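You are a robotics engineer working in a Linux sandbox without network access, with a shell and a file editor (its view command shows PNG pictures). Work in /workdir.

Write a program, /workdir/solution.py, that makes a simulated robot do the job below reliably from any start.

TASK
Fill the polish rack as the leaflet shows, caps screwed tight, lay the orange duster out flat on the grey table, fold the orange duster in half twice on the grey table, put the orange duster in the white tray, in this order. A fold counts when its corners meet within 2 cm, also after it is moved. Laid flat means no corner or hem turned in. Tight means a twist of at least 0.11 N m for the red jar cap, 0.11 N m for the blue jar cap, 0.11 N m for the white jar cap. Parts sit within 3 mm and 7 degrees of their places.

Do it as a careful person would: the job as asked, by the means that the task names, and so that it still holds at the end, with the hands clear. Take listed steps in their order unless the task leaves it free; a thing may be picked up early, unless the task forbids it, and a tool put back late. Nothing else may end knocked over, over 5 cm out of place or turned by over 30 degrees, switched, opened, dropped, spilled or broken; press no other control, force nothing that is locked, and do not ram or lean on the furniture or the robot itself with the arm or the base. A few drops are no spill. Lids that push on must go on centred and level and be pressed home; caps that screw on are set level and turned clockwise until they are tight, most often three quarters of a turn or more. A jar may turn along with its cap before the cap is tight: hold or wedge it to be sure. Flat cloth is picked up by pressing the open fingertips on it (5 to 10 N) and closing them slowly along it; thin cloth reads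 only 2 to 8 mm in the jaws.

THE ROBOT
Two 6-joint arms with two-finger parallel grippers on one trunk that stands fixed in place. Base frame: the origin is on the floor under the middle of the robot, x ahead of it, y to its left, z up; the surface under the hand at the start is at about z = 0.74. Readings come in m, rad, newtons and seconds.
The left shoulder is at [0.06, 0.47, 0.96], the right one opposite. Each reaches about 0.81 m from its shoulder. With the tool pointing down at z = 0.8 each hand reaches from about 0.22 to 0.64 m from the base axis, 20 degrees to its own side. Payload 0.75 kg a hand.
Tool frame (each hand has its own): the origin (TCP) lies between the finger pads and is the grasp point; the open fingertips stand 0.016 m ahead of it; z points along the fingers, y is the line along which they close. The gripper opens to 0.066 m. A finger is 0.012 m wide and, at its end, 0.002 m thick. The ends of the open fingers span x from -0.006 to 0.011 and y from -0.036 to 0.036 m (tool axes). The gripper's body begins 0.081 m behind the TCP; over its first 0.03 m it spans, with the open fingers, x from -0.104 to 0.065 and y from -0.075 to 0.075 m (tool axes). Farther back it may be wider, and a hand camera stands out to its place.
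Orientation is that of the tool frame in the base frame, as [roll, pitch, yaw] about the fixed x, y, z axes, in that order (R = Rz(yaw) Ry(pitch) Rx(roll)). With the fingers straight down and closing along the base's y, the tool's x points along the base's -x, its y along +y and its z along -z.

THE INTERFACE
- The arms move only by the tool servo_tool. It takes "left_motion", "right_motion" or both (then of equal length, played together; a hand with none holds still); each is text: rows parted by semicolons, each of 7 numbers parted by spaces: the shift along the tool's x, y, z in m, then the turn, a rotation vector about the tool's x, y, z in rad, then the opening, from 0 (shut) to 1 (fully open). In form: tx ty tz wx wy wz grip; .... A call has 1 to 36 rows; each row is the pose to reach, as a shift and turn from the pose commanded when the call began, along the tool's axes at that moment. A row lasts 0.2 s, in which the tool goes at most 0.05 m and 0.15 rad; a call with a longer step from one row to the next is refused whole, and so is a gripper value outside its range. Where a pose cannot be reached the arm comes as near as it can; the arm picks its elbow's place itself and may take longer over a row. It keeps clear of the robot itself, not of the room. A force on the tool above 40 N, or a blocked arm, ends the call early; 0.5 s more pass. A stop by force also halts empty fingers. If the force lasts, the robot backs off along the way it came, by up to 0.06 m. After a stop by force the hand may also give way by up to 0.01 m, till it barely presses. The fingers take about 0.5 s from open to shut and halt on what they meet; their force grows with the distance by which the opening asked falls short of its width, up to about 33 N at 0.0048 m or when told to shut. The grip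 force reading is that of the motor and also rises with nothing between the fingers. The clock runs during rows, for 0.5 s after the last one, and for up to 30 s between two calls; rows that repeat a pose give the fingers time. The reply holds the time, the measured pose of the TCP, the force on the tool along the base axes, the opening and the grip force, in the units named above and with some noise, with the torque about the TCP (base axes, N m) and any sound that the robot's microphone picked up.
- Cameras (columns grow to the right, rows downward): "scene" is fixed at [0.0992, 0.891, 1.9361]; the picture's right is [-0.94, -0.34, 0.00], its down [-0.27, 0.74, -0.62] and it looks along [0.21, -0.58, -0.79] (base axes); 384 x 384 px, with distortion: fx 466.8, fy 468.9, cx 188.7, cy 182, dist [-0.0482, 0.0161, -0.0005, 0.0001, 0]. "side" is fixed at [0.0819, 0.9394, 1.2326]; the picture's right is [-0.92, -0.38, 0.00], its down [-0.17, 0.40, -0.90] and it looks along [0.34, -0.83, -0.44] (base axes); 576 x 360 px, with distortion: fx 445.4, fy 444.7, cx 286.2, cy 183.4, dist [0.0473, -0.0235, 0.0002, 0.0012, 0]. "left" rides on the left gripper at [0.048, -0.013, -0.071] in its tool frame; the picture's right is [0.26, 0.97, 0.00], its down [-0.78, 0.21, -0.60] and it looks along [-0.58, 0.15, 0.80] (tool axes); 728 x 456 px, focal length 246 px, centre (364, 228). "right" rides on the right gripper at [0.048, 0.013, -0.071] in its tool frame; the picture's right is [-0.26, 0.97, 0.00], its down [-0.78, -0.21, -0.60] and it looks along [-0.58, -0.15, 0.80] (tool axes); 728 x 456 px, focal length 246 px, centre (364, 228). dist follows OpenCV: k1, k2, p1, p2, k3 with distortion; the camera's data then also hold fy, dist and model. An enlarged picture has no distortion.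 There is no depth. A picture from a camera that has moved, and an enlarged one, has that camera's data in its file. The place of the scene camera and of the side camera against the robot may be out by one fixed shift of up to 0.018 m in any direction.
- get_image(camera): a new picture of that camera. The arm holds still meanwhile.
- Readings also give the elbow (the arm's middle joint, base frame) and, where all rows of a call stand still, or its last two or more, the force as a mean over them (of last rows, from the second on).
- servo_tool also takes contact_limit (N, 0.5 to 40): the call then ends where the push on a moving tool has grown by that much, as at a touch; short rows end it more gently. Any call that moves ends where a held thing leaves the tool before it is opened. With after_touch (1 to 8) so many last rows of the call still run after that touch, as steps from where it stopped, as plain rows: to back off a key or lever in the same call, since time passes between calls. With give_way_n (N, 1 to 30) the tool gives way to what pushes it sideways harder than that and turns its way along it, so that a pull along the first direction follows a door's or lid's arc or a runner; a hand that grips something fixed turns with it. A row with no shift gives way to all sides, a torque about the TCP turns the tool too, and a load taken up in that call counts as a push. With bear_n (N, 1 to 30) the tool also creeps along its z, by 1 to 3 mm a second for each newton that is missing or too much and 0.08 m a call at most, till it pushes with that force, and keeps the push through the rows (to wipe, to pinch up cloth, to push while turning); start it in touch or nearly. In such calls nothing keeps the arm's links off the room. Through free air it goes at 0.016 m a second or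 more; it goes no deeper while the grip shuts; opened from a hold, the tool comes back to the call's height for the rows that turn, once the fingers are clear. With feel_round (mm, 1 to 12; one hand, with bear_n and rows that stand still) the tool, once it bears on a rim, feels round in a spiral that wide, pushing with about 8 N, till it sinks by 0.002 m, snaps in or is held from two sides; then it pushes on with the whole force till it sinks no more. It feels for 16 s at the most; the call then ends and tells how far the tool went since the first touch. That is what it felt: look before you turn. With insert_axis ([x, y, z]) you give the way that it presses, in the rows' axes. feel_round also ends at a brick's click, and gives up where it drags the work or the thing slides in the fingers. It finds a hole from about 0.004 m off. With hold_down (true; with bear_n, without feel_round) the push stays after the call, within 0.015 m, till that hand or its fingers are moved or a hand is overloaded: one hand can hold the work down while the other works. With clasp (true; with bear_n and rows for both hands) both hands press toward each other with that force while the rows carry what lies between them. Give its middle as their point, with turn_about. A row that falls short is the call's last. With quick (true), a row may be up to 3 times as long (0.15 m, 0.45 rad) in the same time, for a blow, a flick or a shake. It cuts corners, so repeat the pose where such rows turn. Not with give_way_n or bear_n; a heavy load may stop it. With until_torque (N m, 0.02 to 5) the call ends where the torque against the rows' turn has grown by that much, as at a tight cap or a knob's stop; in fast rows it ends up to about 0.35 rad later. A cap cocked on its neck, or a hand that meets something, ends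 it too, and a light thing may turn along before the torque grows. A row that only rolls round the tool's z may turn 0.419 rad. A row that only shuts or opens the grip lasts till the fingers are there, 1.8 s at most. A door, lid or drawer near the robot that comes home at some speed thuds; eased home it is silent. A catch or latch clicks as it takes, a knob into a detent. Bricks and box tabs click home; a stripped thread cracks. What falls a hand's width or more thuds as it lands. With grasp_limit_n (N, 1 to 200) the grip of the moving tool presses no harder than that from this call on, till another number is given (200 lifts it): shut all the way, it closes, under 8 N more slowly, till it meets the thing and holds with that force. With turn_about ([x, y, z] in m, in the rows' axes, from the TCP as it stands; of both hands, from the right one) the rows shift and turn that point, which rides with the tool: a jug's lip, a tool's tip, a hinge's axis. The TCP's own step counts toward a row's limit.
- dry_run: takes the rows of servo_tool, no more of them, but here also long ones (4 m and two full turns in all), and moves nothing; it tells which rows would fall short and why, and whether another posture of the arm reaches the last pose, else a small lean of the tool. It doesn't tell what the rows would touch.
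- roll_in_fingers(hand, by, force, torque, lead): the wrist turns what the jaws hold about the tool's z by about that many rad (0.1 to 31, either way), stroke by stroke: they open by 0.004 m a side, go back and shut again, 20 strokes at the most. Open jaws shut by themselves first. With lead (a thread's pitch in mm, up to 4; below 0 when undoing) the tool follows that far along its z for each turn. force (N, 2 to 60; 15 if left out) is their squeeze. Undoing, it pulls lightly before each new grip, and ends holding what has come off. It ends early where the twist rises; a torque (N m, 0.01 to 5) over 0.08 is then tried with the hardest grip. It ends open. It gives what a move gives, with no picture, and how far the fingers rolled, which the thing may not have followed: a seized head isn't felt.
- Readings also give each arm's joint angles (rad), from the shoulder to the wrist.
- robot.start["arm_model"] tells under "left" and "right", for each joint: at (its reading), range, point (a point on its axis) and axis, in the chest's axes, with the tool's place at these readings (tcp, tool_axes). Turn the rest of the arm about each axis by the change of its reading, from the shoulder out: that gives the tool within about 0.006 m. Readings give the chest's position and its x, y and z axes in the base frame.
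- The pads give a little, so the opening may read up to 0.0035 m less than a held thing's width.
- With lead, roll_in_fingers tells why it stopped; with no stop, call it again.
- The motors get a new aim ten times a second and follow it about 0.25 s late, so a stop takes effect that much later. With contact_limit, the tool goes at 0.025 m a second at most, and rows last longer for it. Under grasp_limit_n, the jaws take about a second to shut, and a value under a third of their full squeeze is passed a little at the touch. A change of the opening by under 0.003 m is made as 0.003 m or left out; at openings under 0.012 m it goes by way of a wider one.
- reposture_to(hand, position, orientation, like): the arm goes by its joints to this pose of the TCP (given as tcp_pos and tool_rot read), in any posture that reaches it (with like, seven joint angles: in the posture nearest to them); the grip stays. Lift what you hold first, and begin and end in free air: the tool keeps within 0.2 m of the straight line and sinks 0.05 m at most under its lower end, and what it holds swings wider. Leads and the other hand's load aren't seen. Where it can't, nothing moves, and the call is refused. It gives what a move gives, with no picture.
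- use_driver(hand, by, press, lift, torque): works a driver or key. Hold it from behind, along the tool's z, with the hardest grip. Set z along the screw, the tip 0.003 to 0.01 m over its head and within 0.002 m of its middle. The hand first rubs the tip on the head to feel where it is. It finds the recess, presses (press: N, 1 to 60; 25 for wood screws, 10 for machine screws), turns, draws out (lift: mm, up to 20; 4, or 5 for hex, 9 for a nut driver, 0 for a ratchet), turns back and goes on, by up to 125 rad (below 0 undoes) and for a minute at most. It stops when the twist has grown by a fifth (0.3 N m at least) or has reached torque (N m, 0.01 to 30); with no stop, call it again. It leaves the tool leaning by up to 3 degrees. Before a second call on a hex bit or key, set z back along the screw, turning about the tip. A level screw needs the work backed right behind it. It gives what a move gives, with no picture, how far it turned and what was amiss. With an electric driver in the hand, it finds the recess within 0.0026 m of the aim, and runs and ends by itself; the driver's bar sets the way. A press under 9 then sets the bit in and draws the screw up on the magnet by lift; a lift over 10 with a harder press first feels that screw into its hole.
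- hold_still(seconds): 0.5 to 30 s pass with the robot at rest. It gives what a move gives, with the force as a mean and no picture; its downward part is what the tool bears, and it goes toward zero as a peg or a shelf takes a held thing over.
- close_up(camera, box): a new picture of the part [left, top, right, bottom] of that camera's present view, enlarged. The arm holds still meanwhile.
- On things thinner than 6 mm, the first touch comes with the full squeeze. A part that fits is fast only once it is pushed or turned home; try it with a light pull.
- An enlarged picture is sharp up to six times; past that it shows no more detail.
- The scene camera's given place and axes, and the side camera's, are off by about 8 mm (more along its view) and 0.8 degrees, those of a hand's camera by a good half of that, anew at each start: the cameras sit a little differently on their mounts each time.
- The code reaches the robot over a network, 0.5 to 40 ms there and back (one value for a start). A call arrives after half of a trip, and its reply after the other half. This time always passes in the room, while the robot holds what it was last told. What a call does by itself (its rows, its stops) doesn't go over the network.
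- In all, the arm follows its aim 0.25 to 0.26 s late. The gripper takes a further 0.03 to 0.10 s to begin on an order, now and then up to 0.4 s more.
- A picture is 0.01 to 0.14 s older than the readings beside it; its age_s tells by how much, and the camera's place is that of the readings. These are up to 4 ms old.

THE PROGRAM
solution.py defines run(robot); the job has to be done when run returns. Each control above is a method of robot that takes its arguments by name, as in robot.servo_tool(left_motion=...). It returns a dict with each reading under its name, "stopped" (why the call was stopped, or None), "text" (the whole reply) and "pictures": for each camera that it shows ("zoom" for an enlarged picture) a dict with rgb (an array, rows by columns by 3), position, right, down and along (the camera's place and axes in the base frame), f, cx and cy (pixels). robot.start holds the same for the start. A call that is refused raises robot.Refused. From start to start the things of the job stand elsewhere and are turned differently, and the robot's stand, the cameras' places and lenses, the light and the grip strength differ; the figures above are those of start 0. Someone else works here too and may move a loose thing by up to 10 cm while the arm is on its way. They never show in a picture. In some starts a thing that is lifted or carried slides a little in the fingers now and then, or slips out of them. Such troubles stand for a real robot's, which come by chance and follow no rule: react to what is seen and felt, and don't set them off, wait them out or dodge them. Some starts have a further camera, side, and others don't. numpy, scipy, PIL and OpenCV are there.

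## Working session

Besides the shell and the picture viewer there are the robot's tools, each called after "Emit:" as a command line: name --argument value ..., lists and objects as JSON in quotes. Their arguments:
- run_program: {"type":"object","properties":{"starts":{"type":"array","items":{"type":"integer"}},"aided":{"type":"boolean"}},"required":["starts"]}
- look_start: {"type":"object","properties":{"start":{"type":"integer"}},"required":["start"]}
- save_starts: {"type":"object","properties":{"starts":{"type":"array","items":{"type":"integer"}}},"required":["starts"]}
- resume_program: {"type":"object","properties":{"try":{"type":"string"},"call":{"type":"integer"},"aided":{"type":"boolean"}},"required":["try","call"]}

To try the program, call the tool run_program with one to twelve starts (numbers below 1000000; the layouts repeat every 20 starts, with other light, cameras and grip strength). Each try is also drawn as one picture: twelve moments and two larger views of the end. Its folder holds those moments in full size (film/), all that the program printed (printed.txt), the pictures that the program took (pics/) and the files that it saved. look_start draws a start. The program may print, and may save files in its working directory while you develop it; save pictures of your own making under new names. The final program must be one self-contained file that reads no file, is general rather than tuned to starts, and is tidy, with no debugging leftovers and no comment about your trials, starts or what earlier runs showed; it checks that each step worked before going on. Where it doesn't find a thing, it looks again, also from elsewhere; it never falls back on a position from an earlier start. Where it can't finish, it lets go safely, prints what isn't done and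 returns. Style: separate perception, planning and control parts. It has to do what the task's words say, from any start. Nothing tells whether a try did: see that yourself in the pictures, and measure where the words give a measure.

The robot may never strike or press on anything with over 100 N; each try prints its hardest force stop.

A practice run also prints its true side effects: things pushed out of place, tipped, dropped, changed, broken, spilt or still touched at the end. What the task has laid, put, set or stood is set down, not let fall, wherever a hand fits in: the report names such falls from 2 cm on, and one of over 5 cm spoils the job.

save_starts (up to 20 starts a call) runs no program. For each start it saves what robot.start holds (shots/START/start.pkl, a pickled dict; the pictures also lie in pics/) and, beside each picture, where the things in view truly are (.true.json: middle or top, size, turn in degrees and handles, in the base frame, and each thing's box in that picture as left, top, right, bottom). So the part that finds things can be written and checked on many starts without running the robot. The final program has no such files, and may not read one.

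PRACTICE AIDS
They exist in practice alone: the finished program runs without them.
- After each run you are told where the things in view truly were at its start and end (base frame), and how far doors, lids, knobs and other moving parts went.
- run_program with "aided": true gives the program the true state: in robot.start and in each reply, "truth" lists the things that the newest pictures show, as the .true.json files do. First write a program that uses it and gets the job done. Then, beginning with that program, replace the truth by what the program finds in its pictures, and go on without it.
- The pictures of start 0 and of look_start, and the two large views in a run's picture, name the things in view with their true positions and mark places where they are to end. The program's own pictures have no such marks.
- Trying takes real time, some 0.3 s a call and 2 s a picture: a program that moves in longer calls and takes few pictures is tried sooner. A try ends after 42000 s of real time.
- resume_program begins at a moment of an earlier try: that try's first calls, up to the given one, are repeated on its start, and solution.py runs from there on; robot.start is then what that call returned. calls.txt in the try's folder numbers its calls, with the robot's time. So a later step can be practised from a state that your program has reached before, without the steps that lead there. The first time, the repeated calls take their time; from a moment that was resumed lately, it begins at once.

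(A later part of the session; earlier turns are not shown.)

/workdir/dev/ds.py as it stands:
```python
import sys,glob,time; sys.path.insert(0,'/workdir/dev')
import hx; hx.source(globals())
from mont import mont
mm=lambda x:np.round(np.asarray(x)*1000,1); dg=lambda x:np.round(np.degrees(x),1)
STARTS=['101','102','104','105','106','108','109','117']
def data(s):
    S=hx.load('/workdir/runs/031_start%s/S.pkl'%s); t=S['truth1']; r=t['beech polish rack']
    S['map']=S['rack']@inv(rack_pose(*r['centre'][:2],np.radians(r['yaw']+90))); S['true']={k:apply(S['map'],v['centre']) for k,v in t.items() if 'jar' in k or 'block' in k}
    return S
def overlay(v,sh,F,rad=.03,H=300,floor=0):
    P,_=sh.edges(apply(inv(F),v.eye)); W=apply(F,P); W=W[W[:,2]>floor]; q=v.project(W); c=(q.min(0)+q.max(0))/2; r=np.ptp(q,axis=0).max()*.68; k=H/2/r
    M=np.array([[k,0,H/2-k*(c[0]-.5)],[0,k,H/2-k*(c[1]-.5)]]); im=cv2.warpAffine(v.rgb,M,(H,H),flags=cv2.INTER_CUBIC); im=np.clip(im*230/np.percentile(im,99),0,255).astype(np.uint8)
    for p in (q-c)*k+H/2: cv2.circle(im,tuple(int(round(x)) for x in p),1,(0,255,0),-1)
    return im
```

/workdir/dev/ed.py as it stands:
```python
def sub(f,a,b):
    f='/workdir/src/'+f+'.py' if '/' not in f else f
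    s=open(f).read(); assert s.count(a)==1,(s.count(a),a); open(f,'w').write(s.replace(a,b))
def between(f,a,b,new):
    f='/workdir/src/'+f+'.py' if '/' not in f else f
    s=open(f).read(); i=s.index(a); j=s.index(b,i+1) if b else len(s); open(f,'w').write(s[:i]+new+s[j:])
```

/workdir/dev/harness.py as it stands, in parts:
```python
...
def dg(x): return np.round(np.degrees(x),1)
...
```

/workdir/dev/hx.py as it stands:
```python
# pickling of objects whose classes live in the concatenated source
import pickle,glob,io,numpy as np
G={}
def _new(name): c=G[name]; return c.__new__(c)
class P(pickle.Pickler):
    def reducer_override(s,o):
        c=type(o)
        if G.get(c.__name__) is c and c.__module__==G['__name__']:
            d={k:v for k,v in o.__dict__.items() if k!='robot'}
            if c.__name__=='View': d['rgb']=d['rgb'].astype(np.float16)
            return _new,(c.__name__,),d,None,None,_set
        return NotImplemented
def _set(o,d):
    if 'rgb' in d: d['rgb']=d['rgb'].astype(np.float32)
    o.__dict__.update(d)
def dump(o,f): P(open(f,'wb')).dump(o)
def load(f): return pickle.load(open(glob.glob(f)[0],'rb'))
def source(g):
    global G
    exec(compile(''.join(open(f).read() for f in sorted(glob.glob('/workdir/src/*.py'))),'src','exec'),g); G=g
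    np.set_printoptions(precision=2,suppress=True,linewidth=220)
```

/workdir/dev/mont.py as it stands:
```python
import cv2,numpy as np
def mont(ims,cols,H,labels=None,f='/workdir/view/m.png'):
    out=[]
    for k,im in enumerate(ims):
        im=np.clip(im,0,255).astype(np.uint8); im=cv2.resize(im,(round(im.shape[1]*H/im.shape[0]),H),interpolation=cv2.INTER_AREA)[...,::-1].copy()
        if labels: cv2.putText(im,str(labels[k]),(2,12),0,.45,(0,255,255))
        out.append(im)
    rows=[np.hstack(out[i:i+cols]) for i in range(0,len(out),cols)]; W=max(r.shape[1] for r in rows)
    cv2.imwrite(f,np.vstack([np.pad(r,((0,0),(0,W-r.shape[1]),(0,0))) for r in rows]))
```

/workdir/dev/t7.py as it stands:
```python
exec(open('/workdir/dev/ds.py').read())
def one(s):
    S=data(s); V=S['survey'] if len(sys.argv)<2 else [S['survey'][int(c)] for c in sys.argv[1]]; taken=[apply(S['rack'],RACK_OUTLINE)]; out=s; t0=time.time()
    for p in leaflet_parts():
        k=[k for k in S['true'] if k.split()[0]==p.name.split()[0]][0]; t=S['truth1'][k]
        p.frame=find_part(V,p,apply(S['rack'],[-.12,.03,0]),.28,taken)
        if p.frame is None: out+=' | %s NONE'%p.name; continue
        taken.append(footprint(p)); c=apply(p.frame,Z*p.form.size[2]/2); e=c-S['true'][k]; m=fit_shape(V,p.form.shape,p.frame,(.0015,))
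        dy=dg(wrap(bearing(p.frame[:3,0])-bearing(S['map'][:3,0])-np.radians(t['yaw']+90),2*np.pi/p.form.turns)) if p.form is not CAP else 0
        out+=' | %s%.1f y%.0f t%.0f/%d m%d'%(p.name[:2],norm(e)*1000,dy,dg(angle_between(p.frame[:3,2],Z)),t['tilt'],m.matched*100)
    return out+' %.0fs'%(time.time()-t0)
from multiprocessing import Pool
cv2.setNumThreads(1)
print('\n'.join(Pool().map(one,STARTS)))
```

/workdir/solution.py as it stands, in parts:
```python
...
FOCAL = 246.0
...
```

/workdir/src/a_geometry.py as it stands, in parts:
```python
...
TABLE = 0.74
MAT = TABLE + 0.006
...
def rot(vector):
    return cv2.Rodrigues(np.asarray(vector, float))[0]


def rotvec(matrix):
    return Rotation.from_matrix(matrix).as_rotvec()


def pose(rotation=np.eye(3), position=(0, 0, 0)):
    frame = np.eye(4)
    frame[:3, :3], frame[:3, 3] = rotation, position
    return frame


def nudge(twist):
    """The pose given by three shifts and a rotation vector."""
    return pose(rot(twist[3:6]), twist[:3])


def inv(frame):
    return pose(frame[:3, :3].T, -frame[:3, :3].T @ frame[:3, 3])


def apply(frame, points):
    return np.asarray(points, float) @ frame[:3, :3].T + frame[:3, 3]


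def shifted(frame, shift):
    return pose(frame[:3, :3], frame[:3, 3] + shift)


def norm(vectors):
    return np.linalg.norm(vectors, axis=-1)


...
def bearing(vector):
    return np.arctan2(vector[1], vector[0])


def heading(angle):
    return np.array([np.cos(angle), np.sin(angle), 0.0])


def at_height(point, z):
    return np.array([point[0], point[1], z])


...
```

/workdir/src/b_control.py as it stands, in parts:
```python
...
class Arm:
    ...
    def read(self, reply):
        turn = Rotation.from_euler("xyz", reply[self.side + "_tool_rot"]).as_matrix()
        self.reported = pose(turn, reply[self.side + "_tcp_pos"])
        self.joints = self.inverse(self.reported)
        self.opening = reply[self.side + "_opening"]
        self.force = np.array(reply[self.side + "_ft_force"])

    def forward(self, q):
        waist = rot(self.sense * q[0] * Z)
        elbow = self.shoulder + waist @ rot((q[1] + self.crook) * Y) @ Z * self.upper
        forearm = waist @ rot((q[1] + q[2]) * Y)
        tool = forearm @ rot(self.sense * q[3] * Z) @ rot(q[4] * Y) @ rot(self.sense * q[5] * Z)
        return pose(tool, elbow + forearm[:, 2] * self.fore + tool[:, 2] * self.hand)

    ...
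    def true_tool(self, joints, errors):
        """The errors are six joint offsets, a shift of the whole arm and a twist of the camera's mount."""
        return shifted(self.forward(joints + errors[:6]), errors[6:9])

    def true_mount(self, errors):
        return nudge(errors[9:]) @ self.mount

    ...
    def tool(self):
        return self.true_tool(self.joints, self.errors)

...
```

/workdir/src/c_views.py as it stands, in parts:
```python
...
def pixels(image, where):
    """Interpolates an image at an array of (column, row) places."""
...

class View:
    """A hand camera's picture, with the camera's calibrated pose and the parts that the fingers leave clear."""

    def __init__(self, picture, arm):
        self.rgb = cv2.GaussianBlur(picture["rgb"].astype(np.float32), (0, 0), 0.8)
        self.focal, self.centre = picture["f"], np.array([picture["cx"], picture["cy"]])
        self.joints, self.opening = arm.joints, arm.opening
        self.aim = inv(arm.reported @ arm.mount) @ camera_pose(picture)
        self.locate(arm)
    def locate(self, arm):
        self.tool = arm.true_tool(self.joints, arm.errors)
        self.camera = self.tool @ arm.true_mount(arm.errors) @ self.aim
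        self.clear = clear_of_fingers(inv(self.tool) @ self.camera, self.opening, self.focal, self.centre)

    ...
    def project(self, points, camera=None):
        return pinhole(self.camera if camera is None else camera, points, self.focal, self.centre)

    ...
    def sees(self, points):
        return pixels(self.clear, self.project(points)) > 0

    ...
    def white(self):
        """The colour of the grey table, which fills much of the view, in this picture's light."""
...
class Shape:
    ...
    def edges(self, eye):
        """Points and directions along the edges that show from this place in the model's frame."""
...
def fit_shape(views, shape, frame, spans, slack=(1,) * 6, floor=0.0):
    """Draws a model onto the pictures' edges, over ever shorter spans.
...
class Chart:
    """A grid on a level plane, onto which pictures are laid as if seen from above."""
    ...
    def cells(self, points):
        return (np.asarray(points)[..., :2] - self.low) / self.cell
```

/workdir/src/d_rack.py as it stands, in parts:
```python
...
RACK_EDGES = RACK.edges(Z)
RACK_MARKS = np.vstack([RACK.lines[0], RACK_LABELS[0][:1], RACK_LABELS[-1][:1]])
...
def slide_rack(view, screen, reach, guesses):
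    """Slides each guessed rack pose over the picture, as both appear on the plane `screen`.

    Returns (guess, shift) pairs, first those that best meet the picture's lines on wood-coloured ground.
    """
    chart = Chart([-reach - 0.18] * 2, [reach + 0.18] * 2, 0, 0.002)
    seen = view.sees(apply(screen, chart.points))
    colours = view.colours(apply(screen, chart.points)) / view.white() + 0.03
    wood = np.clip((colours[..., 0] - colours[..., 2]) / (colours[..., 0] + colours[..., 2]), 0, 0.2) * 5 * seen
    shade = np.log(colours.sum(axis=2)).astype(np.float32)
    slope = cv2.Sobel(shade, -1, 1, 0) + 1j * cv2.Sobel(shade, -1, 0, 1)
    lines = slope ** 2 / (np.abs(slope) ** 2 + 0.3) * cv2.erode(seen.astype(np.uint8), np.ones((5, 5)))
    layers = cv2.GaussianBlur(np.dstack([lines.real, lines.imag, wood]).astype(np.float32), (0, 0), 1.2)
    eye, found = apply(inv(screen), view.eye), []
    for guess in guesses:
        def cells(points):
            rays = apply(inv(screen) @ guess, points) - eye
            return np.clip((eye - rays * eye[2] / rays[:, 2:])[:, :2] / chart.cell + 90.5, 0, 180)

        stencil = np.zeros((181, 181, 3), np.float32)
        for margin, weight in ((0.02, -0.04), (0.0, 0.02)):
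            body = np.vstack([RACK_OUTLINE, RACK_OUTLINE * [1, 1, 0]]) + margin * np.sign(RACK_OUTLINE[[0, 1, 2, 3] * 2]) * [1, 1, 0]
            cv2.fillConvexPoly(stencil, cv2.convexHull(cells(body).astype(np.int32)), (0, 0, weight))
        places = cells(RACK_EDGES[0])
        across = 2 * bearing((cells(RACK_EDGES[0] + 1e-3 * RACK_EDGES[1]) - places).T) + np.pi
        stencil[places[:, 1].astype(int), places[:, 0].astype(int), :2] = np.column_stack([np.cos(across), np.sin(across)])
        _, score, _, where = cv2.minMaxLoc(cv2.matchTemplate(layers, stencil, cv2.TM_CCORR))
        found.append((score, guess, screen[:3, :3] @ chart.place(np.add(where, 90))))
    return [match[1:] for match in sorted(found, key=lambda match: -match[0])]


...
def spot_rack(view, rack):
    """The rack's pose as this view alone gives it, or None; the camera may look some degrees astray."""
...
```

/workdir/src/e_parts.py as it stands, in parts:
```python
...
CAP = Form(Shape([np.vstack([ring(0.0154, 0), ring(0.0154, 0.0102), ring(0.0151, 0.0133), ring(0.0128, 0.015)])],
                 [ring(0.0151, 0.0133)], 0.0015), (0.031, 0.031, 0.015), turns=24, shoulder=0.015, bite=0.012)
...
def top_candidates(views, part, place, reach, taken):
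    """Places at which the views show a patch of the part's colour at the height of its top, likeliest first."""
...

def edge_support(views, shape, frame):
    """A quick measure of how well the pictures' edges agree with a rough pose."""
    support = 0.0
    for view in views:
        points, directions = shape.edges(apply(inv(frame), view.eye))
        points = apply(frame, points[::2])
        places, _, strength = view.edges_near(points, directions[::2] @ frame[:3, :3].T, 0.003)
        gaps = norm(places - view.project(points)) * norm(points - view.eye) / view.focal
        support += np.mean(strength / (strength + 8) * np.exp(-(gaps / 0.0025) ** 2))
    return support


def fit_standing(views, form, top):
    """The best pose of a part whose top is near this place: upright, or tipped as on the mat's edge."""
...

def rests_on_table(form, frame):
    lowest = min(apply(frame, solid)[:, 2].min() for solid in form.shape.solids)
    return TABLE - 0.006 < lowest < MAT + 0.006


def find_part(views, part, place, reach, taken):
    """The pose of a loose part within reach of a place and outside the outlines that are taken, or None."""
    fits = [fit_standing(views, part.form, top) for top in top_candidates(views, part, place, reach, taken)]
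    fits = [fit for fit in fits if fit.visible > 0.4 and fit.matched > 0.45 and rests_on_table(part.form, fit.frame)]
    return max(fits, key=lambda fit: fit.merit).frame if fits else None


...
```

View /workdir/view/m.png

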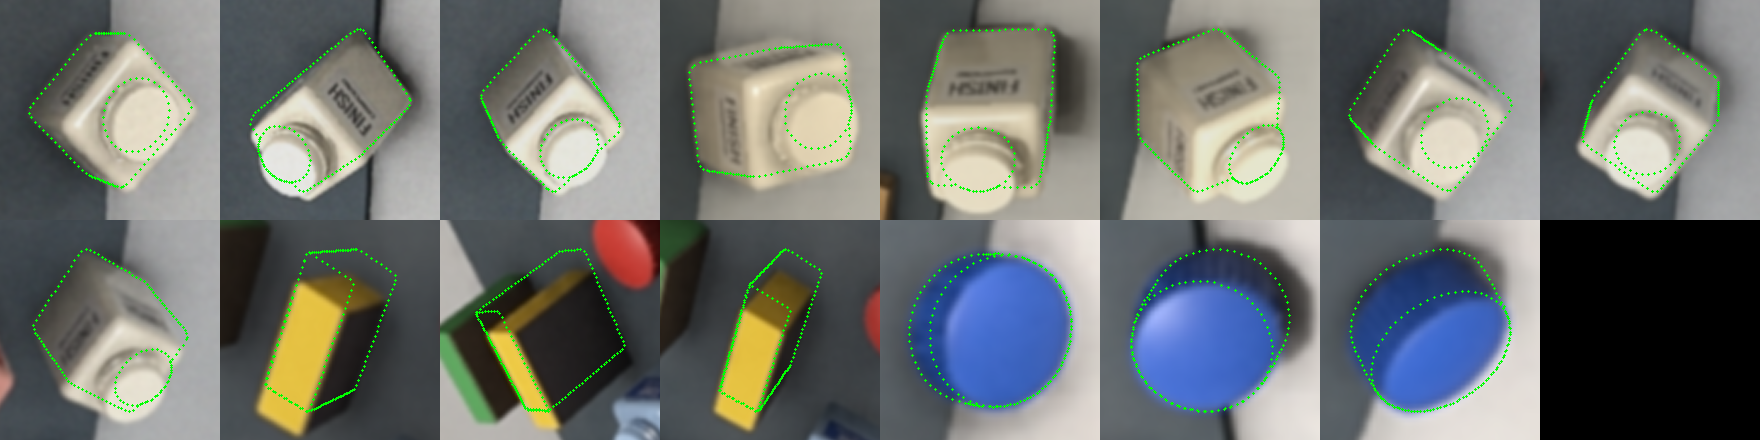

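```bash
cd /workdir && cat > /tmp/e.py <<'E'
import sys; sys.path.insert(0,'/workdir/dev')
from ed import *
sub('src/c_views.py','''class View:''','''def line_field(colours, blur):
    """How clearly each pixel lies on an edge, as a vector at twice the angle of the edge's normal."""
    shades = np.log(cv2.GaussianBlur(colours, (0, 0), blur / 2) + 0.08).astype(np.float32)
    slopes = (cv2.Sobel(shades, -1, 1, 0) + 1j * cv2.Sobel(shades, -1, 0, 1)) * blur
    lines = (slopes ** 2).mean(axis=2) / ((np.abs(slopes) ** 2).mean(axis=2) + 0.3)
    return cv2.GaussianBlur(np.dstack([lines.real, lines.imag]).astype(np.float32), (0, 0), blur)


def line_vectors(tangents):
    """What line_field holds at edges that run in these directions."""
    angles = 2 * bearing(tangents.T) + np.pi
    return np.column_stack([np.cos(angles), np.sin(angles)])


class View:''')
between('src/d_rack.py','    shade = np.log','    eye, found','''    lines = line_field(colours, 1.2) * cv2.erode(seen.astype(np.uint8), np.ones((7, 7)))[..., None]
    layers = np.dstack([lines, wood]).astype(np.float32)
''')
between('src/d_rack.py','        across = 2','        _, score','''        columns, rows = places.astype(int).T
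        stencil[rows, columns, :2] = line_vectors(cells(RACK_EDGES[0] + 1e-3 * RACK_EDGES[1]) - places)
''')
between('src/e_parts.py','def edge_support','def rests_on_table','''def resting_poses(form, place):
    """Ways to stand at a place: upright on the mat or the table, or tipped as on the mat's edge."""
    yaws = [0] if form is CAP else np.arange(0, 2 * np.pi / form.turns - 0.01, np.radians(11.25))
    tilts = [(MAT, np.zeros(3)), (TABLE, np.zeros(3))]
    tilts += [(TABLE, slope * heading(angle)) for slope in ((0.22, 0.38) if form is CAP else (0.24,))
              for angle in np.radians(np.arange(0, 360, 45))]
    poses = []
    for yaw, (ground, tilt) in itertools.product(yaws, tilts):
        turn = rot(tilt) @ rot(yaw * Z)
        lowest = (form.shape.solids[0] @ turn[2]).min()
        poses.append(pose(turn, at_height(place - turn[:, 2] * form.size[2], ground - lowest)))
    return poses


def best_pose(views, form, guesses):
    """Slides the guessed poses about over the pictures' edges, then fits the most promising ones."""
    shifts = Chart((-0.014, -0.014), (0.015, 0.015), 0, 0.002).points.reshape(-1, 1, 3)
    support = np.zeros((len(guesses), len(shifts)))
    for view in views:
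        blur = max(1.0, 0.001 * view.focal / norm(guesses[0][:3, 3] - view.eye))
        field = line_field(view.rgb / view.white(), blur) * view.clear[..., None]
        for k, guess in enumerate(guesses):
            points, directions = form.shape.edges(apply(inv(guess), view.eye))
            ends = view.project(apply(guess, [points, points + 1e-3 * directions]))
            found = pixels(field, view.project(apply(guess, points) + shifts))
            support[k] += (found * line_vectors(ends[1] - ends[0])).sum(axis=2).mean(axis=1)
    starts = [shifted(guesses[k], shifts[np.argmax(support[k]), 0]) for k in np.argsort(-support.max(axis=1))[:5]]
    return max((fit_shape(views, form.shape, start, (0.004, 0.003, 0.002, 0.0015), (0.02,) * 3 + (0.3,) * 3)
                for start in starts), key=lambda fit: fit.merit)


''')
sub('src/e_parts.py','fits = [fit_standing(views, part.form, top) for top in top_candidates(views, part, place, reach, taken)]','''fits = [best_pose(views, part.form, resting_poses(part.form, top))
            for top in top_candidates(views, part, place, reach, taken)]''')
E
python /tmp/e.py; OMP_NUM_THREADS=1 python dev/t7.py;  OMP_NUM_THREADS=1 python dev/t7.py 01; OMP_NUM_THREADS=1 python dev/t5.py 101 112 115 119| sed -E 's/ +/ /g' | cut -c1-50
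```

```text
101 | co2.8 y-0 t0/0 m60 | fi3.7 y1 t2/0 m53 | fi1.0 y1 t11/11 m56 | re5.7 y0 t3/0 m58 | bl3.0 y0 t2/0 m58 | wh4.5 y0 t1/0 m58 | ro5.9 y0 t1/0 m61 | sm2.1 y-0 t1/0 m55 10s
102 | co0.7 y1 t1/0 m61 | fi1.1 y-1 t3/0 m65 | fi2.0 y0 t1/0 m58 | re1.7 y0 t3/0 m71 | bl0.7 y0 t13/13 m62 | wh1.7 y0 t4/0 m64 | ro2.0 y0 t1/0 m54 | sm0.9 y0 t0/0 m72 16s
104 | co0.8 y-0 t1/0 m65 | fi0.8 y-0 t0/0 m73 | fi1.2 y-1 t9/10 m56 | re1.8 y0 t2/0 m61 | bl0.9 y0 t23/23 m81 | wh2.1 y0 t1/0 m68 | ro1.8 y-0 t1/0 m69 | sm1.0 y-0 t2/0 m73 10s
105 | co1.7 y1 t2/0 m52 | fi2.7 y0 t1/0 m57 | fi2.2 y-2 t14/11 m53 | re0.7 y0 t3/0 m62 | bl0.3 y0 t2/0 m60 | wh0.6 y0 t1/0 m62 | ro2.8 y0 t2/0 m57 | sm2.5 y0 t1/0 m64 13s
106 | co1.5 y0 t2/0 m68 | fi1.5 y-0 t2/0 m66 | fi1.1 y0 t1/0 m65 | re4.8 y0 t3/0 m65 | bl2.0 y0 t14/17 m51 | wh4.1 y0 t6/0 m66 | ro1.4 y-0 t1/0 m61 | sm2.8 y-0 t1/0 m78 8s
108 | co0.4 y-0 t1/0 m67 | fi0.6 y-0 t2/0 m65 | fi1.2 y0 t2/0 m64 | re2.5 y0 t0/0 m84 | bl1.4 y0 t15/14 m81 | wh2.3 y0 t1/0 m78 | ro0.8 y0 t1/0 m73 | sm1.2 y-0 t0/0 m88 9s
109 | co1.3 y-0 t1/0 m73 | fi1.3 y0 t0/0 m64 | fi0.7 y-0 t1/0 m80 | re3.4 y0 t1/0 m81 | bl3.2 y0 t1/0 m78 | wh3.2 y0 t0/0 m83 | ro1.8 y0 t1/0 m70 | sm1.5 y0 t0/0 m76 11s
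117 | co0.9 y0 t1/0 m67 | fi0.9 y0 t1/0 m61 | fi0.9 y-1 t1/0 m66 | re1.9 y0 t1/0 m69 | bl1.9 y0 t1/0 m82 | wh2.1 y0 t2/0 m73 | ro0.6 y0 t0/0 m70 | sm1.1 y-0 t0/0 m78 11s
101 | co2.7 y-0 t0/0 m76 | fi5.3 y0 t13/0 m54 | fi0.7 y1 t12/11 m63 | re5.5 y0 t5/0 m79 | bl3.2 y0 t0/0 m82 | wh4.6 y0 t2/0 m82 | rough block NONE | sm6.1 y0 t1/0 m76 8s
102 | co0.8 y1 t2/0 m53 | fi1.1 y1 t3/0 m59 | fi6.1 y1 t1/0 m57 | re1.7 y0 t5/0 m76 | bl0.8 y0 t13/13 m62 | wh2.1 y0 t5/0 m68 | ro1.6 y-0 t1/0 m58 | sm0.8 y0 t0/0 m68 11s
104 | co1.1 y-0 t1/0 m72 | fi0.7 y0 t0/0 m71 | fi0.3 y1 t9/10 m55 | re1.8 y0 t1/0 m68 | bl1.0 y0 t22/23 m79 | wh2.0 y0 t3/0 m81 | ro1.8 y-0 t2/0 m77 | sm1.1 y-1 t2/0 m74 9s
105 | co1.6 y0 t1/0 m53 | fi1.8 y-4 t2/0 m47 | fi2.1 y-1 t11/11 m57 | re1.1 y0 t1/0 m64 | bl0.6 y0 t4/0 m56 | wh0.6 y0 t1/0 m63 | ro3.3 y0 t2/0 m54 | sm1.6 y1 t2/0 m64 9s
106 | co0.8 y0 t1/0 m80 | fi1.3 y-1 t2/0 m66 | fi1.1 y0 t1/0 m74 | re2.8 y0 t2/0 m80 | bl1.2 y0 t14/17 m73 | wh2.7 y0 t6/0 m72 | ro1.1 y-0 t1/0 m71 | sm2.3 y0 t1/0 m77 8s
108 | co0.5 y-1 t1/0 m69 | fi0.6 y-1 t2/0 m61 | fi1.8 y0 t2/0 m74 | re2.1 y0 t1/0 m86 | bl1.6 y0 t15/14 m88 | wh1.7 y0 t0/0 m81 | ro0.4 y-0 t1/0 m80 | sm0.9 y0 t0/0 m90 8s
109 | co1.1 y-0 t1/0 m77 | fi1.4 y-0 t0/0 m66 | fi0.5 y-0 t1/0 m83 | re2.6 y0 t5/0 m81 | bl2.8 y0 t2/0 m78 | wh3.1 y0 t2/0 m83 | ro1.5 y-0 t2/0 m75 | sm0.9 y-0 t0/0 m66 9s
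117 | co0.9 y0 t0/0 m70 | fi1.1 y-2 t2/0 m56 | fi0.9 y-0 t0/0 m62 | re1.9 y0 t1/0 m82 | bl1.8 y0 t2/0 m85 | wh1.9 y0 t1/0 m74 | ro0.6 y0 t0/0 m77 | sm0.9 y0 t1/0 m74 8s
101 [76, 75, 73, 77, 82, 87, 83, 74, 76, 82] [-0. 
101 [75, 72, 72, 72, 89, 80, 72, 83, 84, 80] [ 0.1
t 11
112 [73, 90, 67, 70, 66, 81, 85, 81, 83, 81] [-0. 
112 [71, 67, 64, 78, 83] [-2.6 -0.3 0.3 3.6 -1.5 -
t 9
115 [73, 64, 58, 80, 90, 68, 68, 66, 72, 73] [-0. 
115 [71, 67, 67, 71, 78, 63, 83, 80] [-1.4 -0.3 -0
t 10
119 [83, 74, 72, 72, 76, 79, 76, 74, 84, 81] [ 0. 
119 [71, 70, 91, 83, 80, 86, 79, 72, 82] [ 0.2 0.6
t 10
```

```bash
cd /workdir && cat > dev/t8.py <<'E'
exec(open('/workdir/dev/ds.py').read())
import copy,pickle,os
def gather(s):
    b=hx.load('/workdir/runs/031_start%s/ck_ready.pkl'%s)[0]; out=[]
    M=np.loadtxt('/workdir/runs/031_start%s/moves.txt'%s)
    for f in sorted(glob.glob('/workdir/runs/031_start%s/v/*.pkl'%s)):
        v=hx.load(f); k=int(np.argmin([norm(np.abs(a.forward(v.joints)[:3,3]-v.tool[:3,3])) for a in b.body.arms])); arm=b.body.arms[k]; v.locate(arm)
        if v.sees(apply(b.rack,RACK_EDGES[0])).mean()<.6: continue
        r=spot_rack(v,b.rack)
        if r is not None:
            m=M[np.argmin(norm(M[:,19:25]-v.joints))]; v.rgb=v.clear=None; out.append((k,v,v.project(apply(r,RACK_MARKS)),np.sign(m[19:25]-m[1:7]),r))
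    return b,out
if not os.path.exists('/tmp/cal.pkl'): hx.dump({s:gather(s) for s in STARTS},'/tmp/cal.pkl')
G=hx.load('/tmp/cal.pkl')
def torques(arm,q):
    T=arm.forward(q); waist=rot(arm.sense*q[0]*Z); elbow=arm.shoulder+waist@rot((q[1]+arm.crook)*Y)@Z*arm.upper; fore=waist@rot((q[1]+q[2])*Y); wrist=elbow+fore[:,2]*arm.fore
    ax=[Z*arm.sense,waist[:,1],waist[:,1],fore[:,2]*arm.sense,(fore@rot(arm.sense*q[3]*Z))[:,1],T[:3,2]*arm.sense]; pts=[arm.shoulder,arm.shoulder,elbow,wrist,wrist,wrist]
    masses=[((arm.shoulder+elbow)/2,.8,1),((elbow+wrist)/2,.75,2),(apply(T,[0,0,-.12]),.8,5)]
    return np.array([sum(np.cross(c-p,-9.8*m*Z)@a for c,m,l in masses if l>=j) for j,(a,p) in enumerate(zip(ax,pts))])
MODELS={'none':lambda t,d:np.zeros((0,6)),
 'flex':lambda t,d:np.diag(t/[1,4,3,.5,.5,1])[1:5],
 'sign':lambda t,d:np.diag(np.tanh(t/.05))[3:5],
 'dir':lambda t,d:np.diag(d),
 'flex+sign':lambda t,d:np.vstack([np.diag(t/[1,4,3,.5,.5,1])[1:5],np.diag(np.tanh(t/.05))[3:5]])}
for name,mod in MODELS.items():
  print(name)
  for s,(b,obs) in G.items():
    arm=b.body.left; O=[o for o in obs if o[0]==0]; B=[mod(torques(arm,o[1].joints),o[3]) for o in O]; n=len(B[0])
    slack=np.r_[.02,.02,.02,.06,.06,.06,[.01]*3,[.008]*3,[.01]*3,[.02]*n]; slack[[0,6,7]]*=.1
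    def mis(x):
        mk=apply(b.rack@nudge([*x[-3:-1],0,0,0,x[-1]]),RACK_MARKS); mount=arm.true_mount(x[:15])
        return np.r_[np.concatenate([(o[1].project(mk,arm.true_tool(o[1].joints+x[15:15+n]@bb,x)@mount@o[1].aim)-o[2]).ravel()*FOCAL/o[1].focal for o,bb in zip(O,B)]),.5*x[:-3]/slack]
    f=least_squares(mis,np.r_[arm.errors,np.zeros(n+3)],x_scale=.01,loss='soft_l1'); e=np.abs(f.fun[:14*len(O)]).reshape(len(O),-1).mean(1)
    print('  ',s,len(O),'%.2f %.2f'%(e.mean(),e.max()),dg(f.x[15:15+n]) if name in sys.argv else '',end='\n' if name in sys.argv else '')
  print()
E
OMP_NUM_THREADS=1 python dev/t8.py flex+sign dir | sed -E 's/ +/ /g'
```

```text
Traceback (most recent call last):
  File "/workdir/dev/t8.py", line 13, in <module>
    if not os.path.exists('/tmp/cal.pkl'): hx.dump({s:gather(s) for s in STARTS},'/tmp/cal.pkl')
                                           ~~~~~~~^^^^^^^^^^^^^^^^^^^^^^^^^^^^^^^^^^^^^^^^^^^^^^
  File "/workdir/dev/hx.py", line 16, in dump
    def dump(o,f): P(open(f,'wb')).dump(o)
                   ~~~~~~~~~~~~~~~~~~~~^^^
  File "/workdir/dev/hx.py", line 10, in reducer_override
    if c.__name__=='View': d['rgb']=d['rgb'].astype(np.float16)
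                                    ^^^^^^^^^^^^^^^
AttributeError: 'NoneType' object has no attribute 'astype'
```

```bash
cd /workdir && rm /tmp/cal.pkl; sed -i 's/v.rgb=v.clear=None/v.rgb=v.clear=np.zeros(1)/' dev/t8.py; OMP_NUM_THREADS=1 python dev/t8.py flex+sign dir | sed -E 's/ +/ /g'
```

```text
noneTraceback (most recent call last):
  File "/workdir/dev/t8.py", line 33, in <module>
    f=least_squares(mis,np.r_[arm.errors,np.zeros(n+3)],x_scale=.01,loss='soft_l1'); e=np.abs(f.fun[:14*len(O)]).reshape(len(O),-1).mean(1)
                                                                                       ~~~~~~~~~~~~~~~~~~~~~~~~~~~~~~~~~^^^^^^^^^^^
ValueError: cannot reshape array of size 183 into shape (14,newaxis)
```

```bash
cd /workdir && sed -i 's/f.fun\[:14\*len(O)\]/f.fun[:12*len(O)]/' dev/t8.py; OMP_NUM_THREADS=1 python dev/t8.py flex+sign dir | sed -E 's/ +/ /g'
```

```text
none
 101 14 0.52 0.98 102 15 0.20 0.80 104 16 0.51 2.26 105 17 0.42 1.55 106 16 0.28 0.76 108 16 0.25 0.96 109 16 0.22 0.44 117 16 0.21 0.58 
flex
 101 14 0.43 0.87 102 15 0.19 0.74 104 16 0.50 2.21 105 17 0.37 1.43 106 16 0.27 0.66 108 16 0.24 0.90 109 16 0.21 0.38 117 16 0.21 0.53 
sign
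 101 14 0.51 1.02 102 15 0.20 0.77 104 16 0.51 2.01 105 17 0.38 1.37 106 16 0.28 0.67 108 16 0.25 0.85 109 16 0.22 0.39 117 16 0.21 0.53 
dir
 101 14 0.42 0.70 [-0. -0.1 -0. -0. -0. -0.2]
 102 15 0.19 0.76 [-0. 0. -0. -0. -0. -0.]
 104 16 0.49 1.94 [-0. 0. -0. -0. -0. -0.]
 105 17 0.38 1.11 [-0. 0. -0. -0.1 -0. -0. ]
 106 16 0.25 0.58 [-0. 0. 0. -0. 0. -0.]
 108 16 0.23 0.76 [-0. -0. -0. -0. 0. -0.]
 109 16 0.18 0.30 [-0. 0. -0. -0. 0. -0.]
 117 16 0.20 0.52 [-0. -0. 0. -0. 0. 0.]

flex+sign
 101 14 0.42 0.80 [-0.2 0.4 0.8 0.4 -0.1 -0. ]
 102 15 0.19 0.74 [ 0.1 -0.1 0.3 0.1 -0. 0. ]
 104 16 0.48 2.02 [ 0.1 0.5 -0. -0.2 0.1 0.1]
 105 17 0.35 1.42 [ 0.1 -0.1 0.1 0.4 0.1 -0.2]
 106 16 0.27 0.65 [ 0. 0.1 0.1 0.1 -0. 0. ]
 108 16 0.25 0.84 [-0. -0. 0.1 0.2 0.1 -0. ]
 109 16 0.21 0.41 [ 0. 0.2 0.1 0. -0. -0. ]
 117 16 0.20 0.51 [-0.1 0.1 -0. 0. 0. 0. ]
```

```bash
cd /workdir && python - <<'E'
exec(open('/workdir/dev/ds.py').read())
ims=[]
for s in ('101','104','105','106'):
    b=hx.load('/workdir/runs/031_start%s/ck_ready.pkl'%s)[0]; S=data(s)
    for v in (S['table'][3],S['table'][0]):
        print(s,v.focal,v.centre,v.opening,end=' ')
        for side in (-1,1):
            P=np.array([[x,side*v.opening/2,z] for x,z in ((-.006,.016),(.006,.016),(-.012,-.022),(.012,-.022))]); q=v.project(apply(v.tool,P)); c=q[:2].mean(0); k=5; H=220
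            M=np.array([[k,0,H/2-k*(c[0]-.5)],[0,k,H/2-k*(c[1]-.5)]]); im=np.clip(cv2.warpAffine(v.rgb,M,(H,H),flags=cv2.INTER_CUBIC)*1.6,0,255).astype(np.uint8)
            cv2.polylines(im,[((q[[2,0,1,3]]-c)*k+H/2).astype(np.int32)],False,(255,0,0)); ims.append(im)
mont(ims,8,220)
E
```

```text
101 246.2 [364. 228.] 0.066 101 246.2 [364. 228.] 0.066 104 246.2 [364. 228.] 0.0661 104 246.2 [364. 228.] 0.0661 105 246.2 [364. 228.] 0.066 105 246.2 [364. 228.] 0.066 106 246.2 [364. 228.] 0.066 106 246.2 [364. 228.] 0.066 
```

View /workdir/view/m.png

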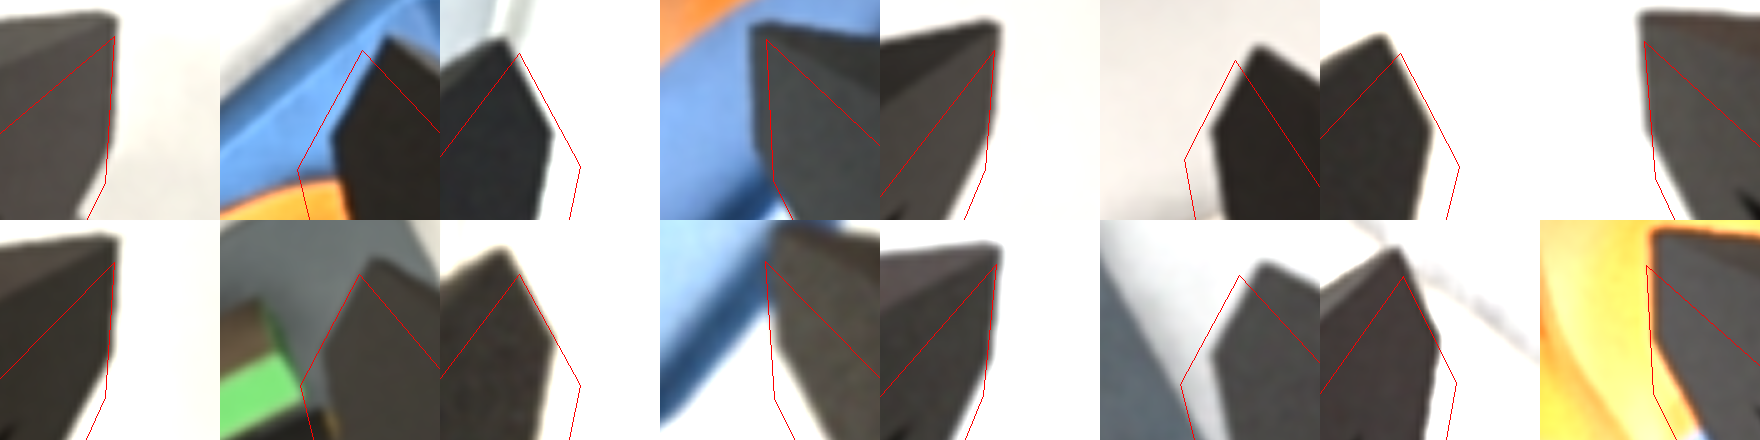

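```bash
cd /workdir && cat > dev/t9.py <<'E'
exec(open('/workdir/dev/ds.py').read())
G=hx.load('/tmp/cal.pkl')
print([ (dg(rotvec(o[1].aim[:3,:3])),o[1].centre) for o in G['101'][1][2:4]])
for use in ([0,0,0,0],[1,0,0,0],[1,1,0,0],[1,1,1,1]):
  print(use)
  for s,(b,obs) in G.items():
   for k,arm in enumerate(b.body.arms):
    O=[o for o in obs if o[0]==k]
    if k and use!=[1,1,1,1]: continue
    slack=np.r_[.02,.02,.02,.06,.06,.06,[.01]*3,[.008]*3,[.01]*3,np.array([.03,.03,.02,.02])*(np.array(use)+1e-5)]; slack[[0,6,7]]*=.1
    def mis(x):
        mk=apply(b.rack@nudge([*x[-3:-1],0,0,0,x[-1]]),RACK_MARKS); mount=arm.true_mount(x[:15]); E=[]
        for o in O:
            l=apply(inv(arm.true_tool(o[1].joints,x)@mount@o[1].aim),mk); u=l[:,:2]/l[:,2:]; u=u*(1+x[15]+x[16]*(u*u).sum(1)[:,None])+x[17:19]
            E.append((u-(o[2]-o[1].centre)/o[1].focal).ravel()*FOCAL)
        return np.r_[np.concatenate(E),.5*x[:-3]/slack]
    f=least_squares(mis,np.r_[arm.errors,np.zeros(7)],x_scale=.01,loss='soft_l1'); e=np.abs(f.fun[:12*len(O)]).reshape(len(O),-1).mean(1)
    print('  ',s+arm.side[0],'%.2f %.2f'%(e.mean(),e.max()),(f.x[15:19]*100).round(1) if sum(use) else '',end='')
  print()
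E
OMP_NUM_THREADS=1 python dev/t9.py | sed -E 's/ +/ /g'
```

```text
[(array([ 0., -0., -0.]), array([255.4, 346.2])), (array([ 0. , 0.2, -0. ]), array([364., 228.]))]
[0, 0, 0, 0]
 101l 0.52 0.98 102l 0.20 0.80 104l 0.51 2.26 105l 0.42 1.55 106l 0.28 0.76 108l 0.25 0.96 109l 0.22 0.44 117l 0.21 0.58 
[1, 0, 0, 0]
 101l 0.51 0.97 [-0.3 -0. -0. 0. ] 102l 0.20 0.80 [0.1 0. 0. 0. ] 104l 0.51 2.25 [-0. -0. -0. -0.] 105l 0.41 1.47 [-0.6 -0. 0. -0. ] 106l 0.28 0.74 [ 0.1 0. 0. -0. ] 108l 0.25 0.95 [-0.1 -0. 0. -0. ] 109l 0.22 0.43 [-0. 0. 0. -0.] 117l 0.20 0.63 [ 0.2 0. 0. -0. ]
[1, 1, 0, 0]
 101l 0.51 0.96 [-0.4 -0.1 -0. 0. ] 102l 0.20 0.80 [ 0.1 0.1 0. -0. ] 104l 0.51 2.25 [-0.1 -0.1 -0. -0. ] 105l 0.41 1.46 [-0.7 -0.2 -0. -0. ] 106l 0.28 0.71 [ 0.2 0.3 0. -0. ] 108l 0.25 0.94 [-0.1 -0.1 0. -0. ] 109l 0.22 0.43 [-0. 0. 0. -0.] 117l 0.20 0.64 [ 0.2 0.1 0. -0. ]
[1, 1, 1, 1]
 101l 0.47 0.81 [-0.4 -0.5 -0.2 1.3] 101r 0.15 0.25 [-0.2 -0. 0.1 0.1] 102l 0.20 0.80 [ 0.1 0.1 0.1 -0. ] 102r 0.24 0.50 [-0.3 0.2 0.2 -0.2] 104l 0.50 2.20 [-0.1 0. -0.2 -0.4] 104r 0.24 0.62 [ 0.3 0. -0.4 0.3] 105l 0.41 1.43 [-0.7 -0.1 -0. -0.2] 105r 0.27 0.38 [ 0.1 -0.1 -0. 0.2] 106l 0.27 0.66 [ 0.1 0.3 0.2 -0.4] 106r 0.18 0.53 [-0.5 -0.1 -0. -0.2] 108l 0.25 0.92 [-0.2 0.1 0.1 -0.3] 108r 0.18 0.43 [ 0. 0.1 -0.1 0.1] 109l 0.22 0.42 [-0. 0. 0. -0.1] 109r 0.19 0.29 [-0.5 -0.1 -0.1 -0.2] 117l 0.20 0.63 [ 0.2 0.1 0. -0.1] 117r 0.18 0.30 [-0.2 0. -0.2 0. ]
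```

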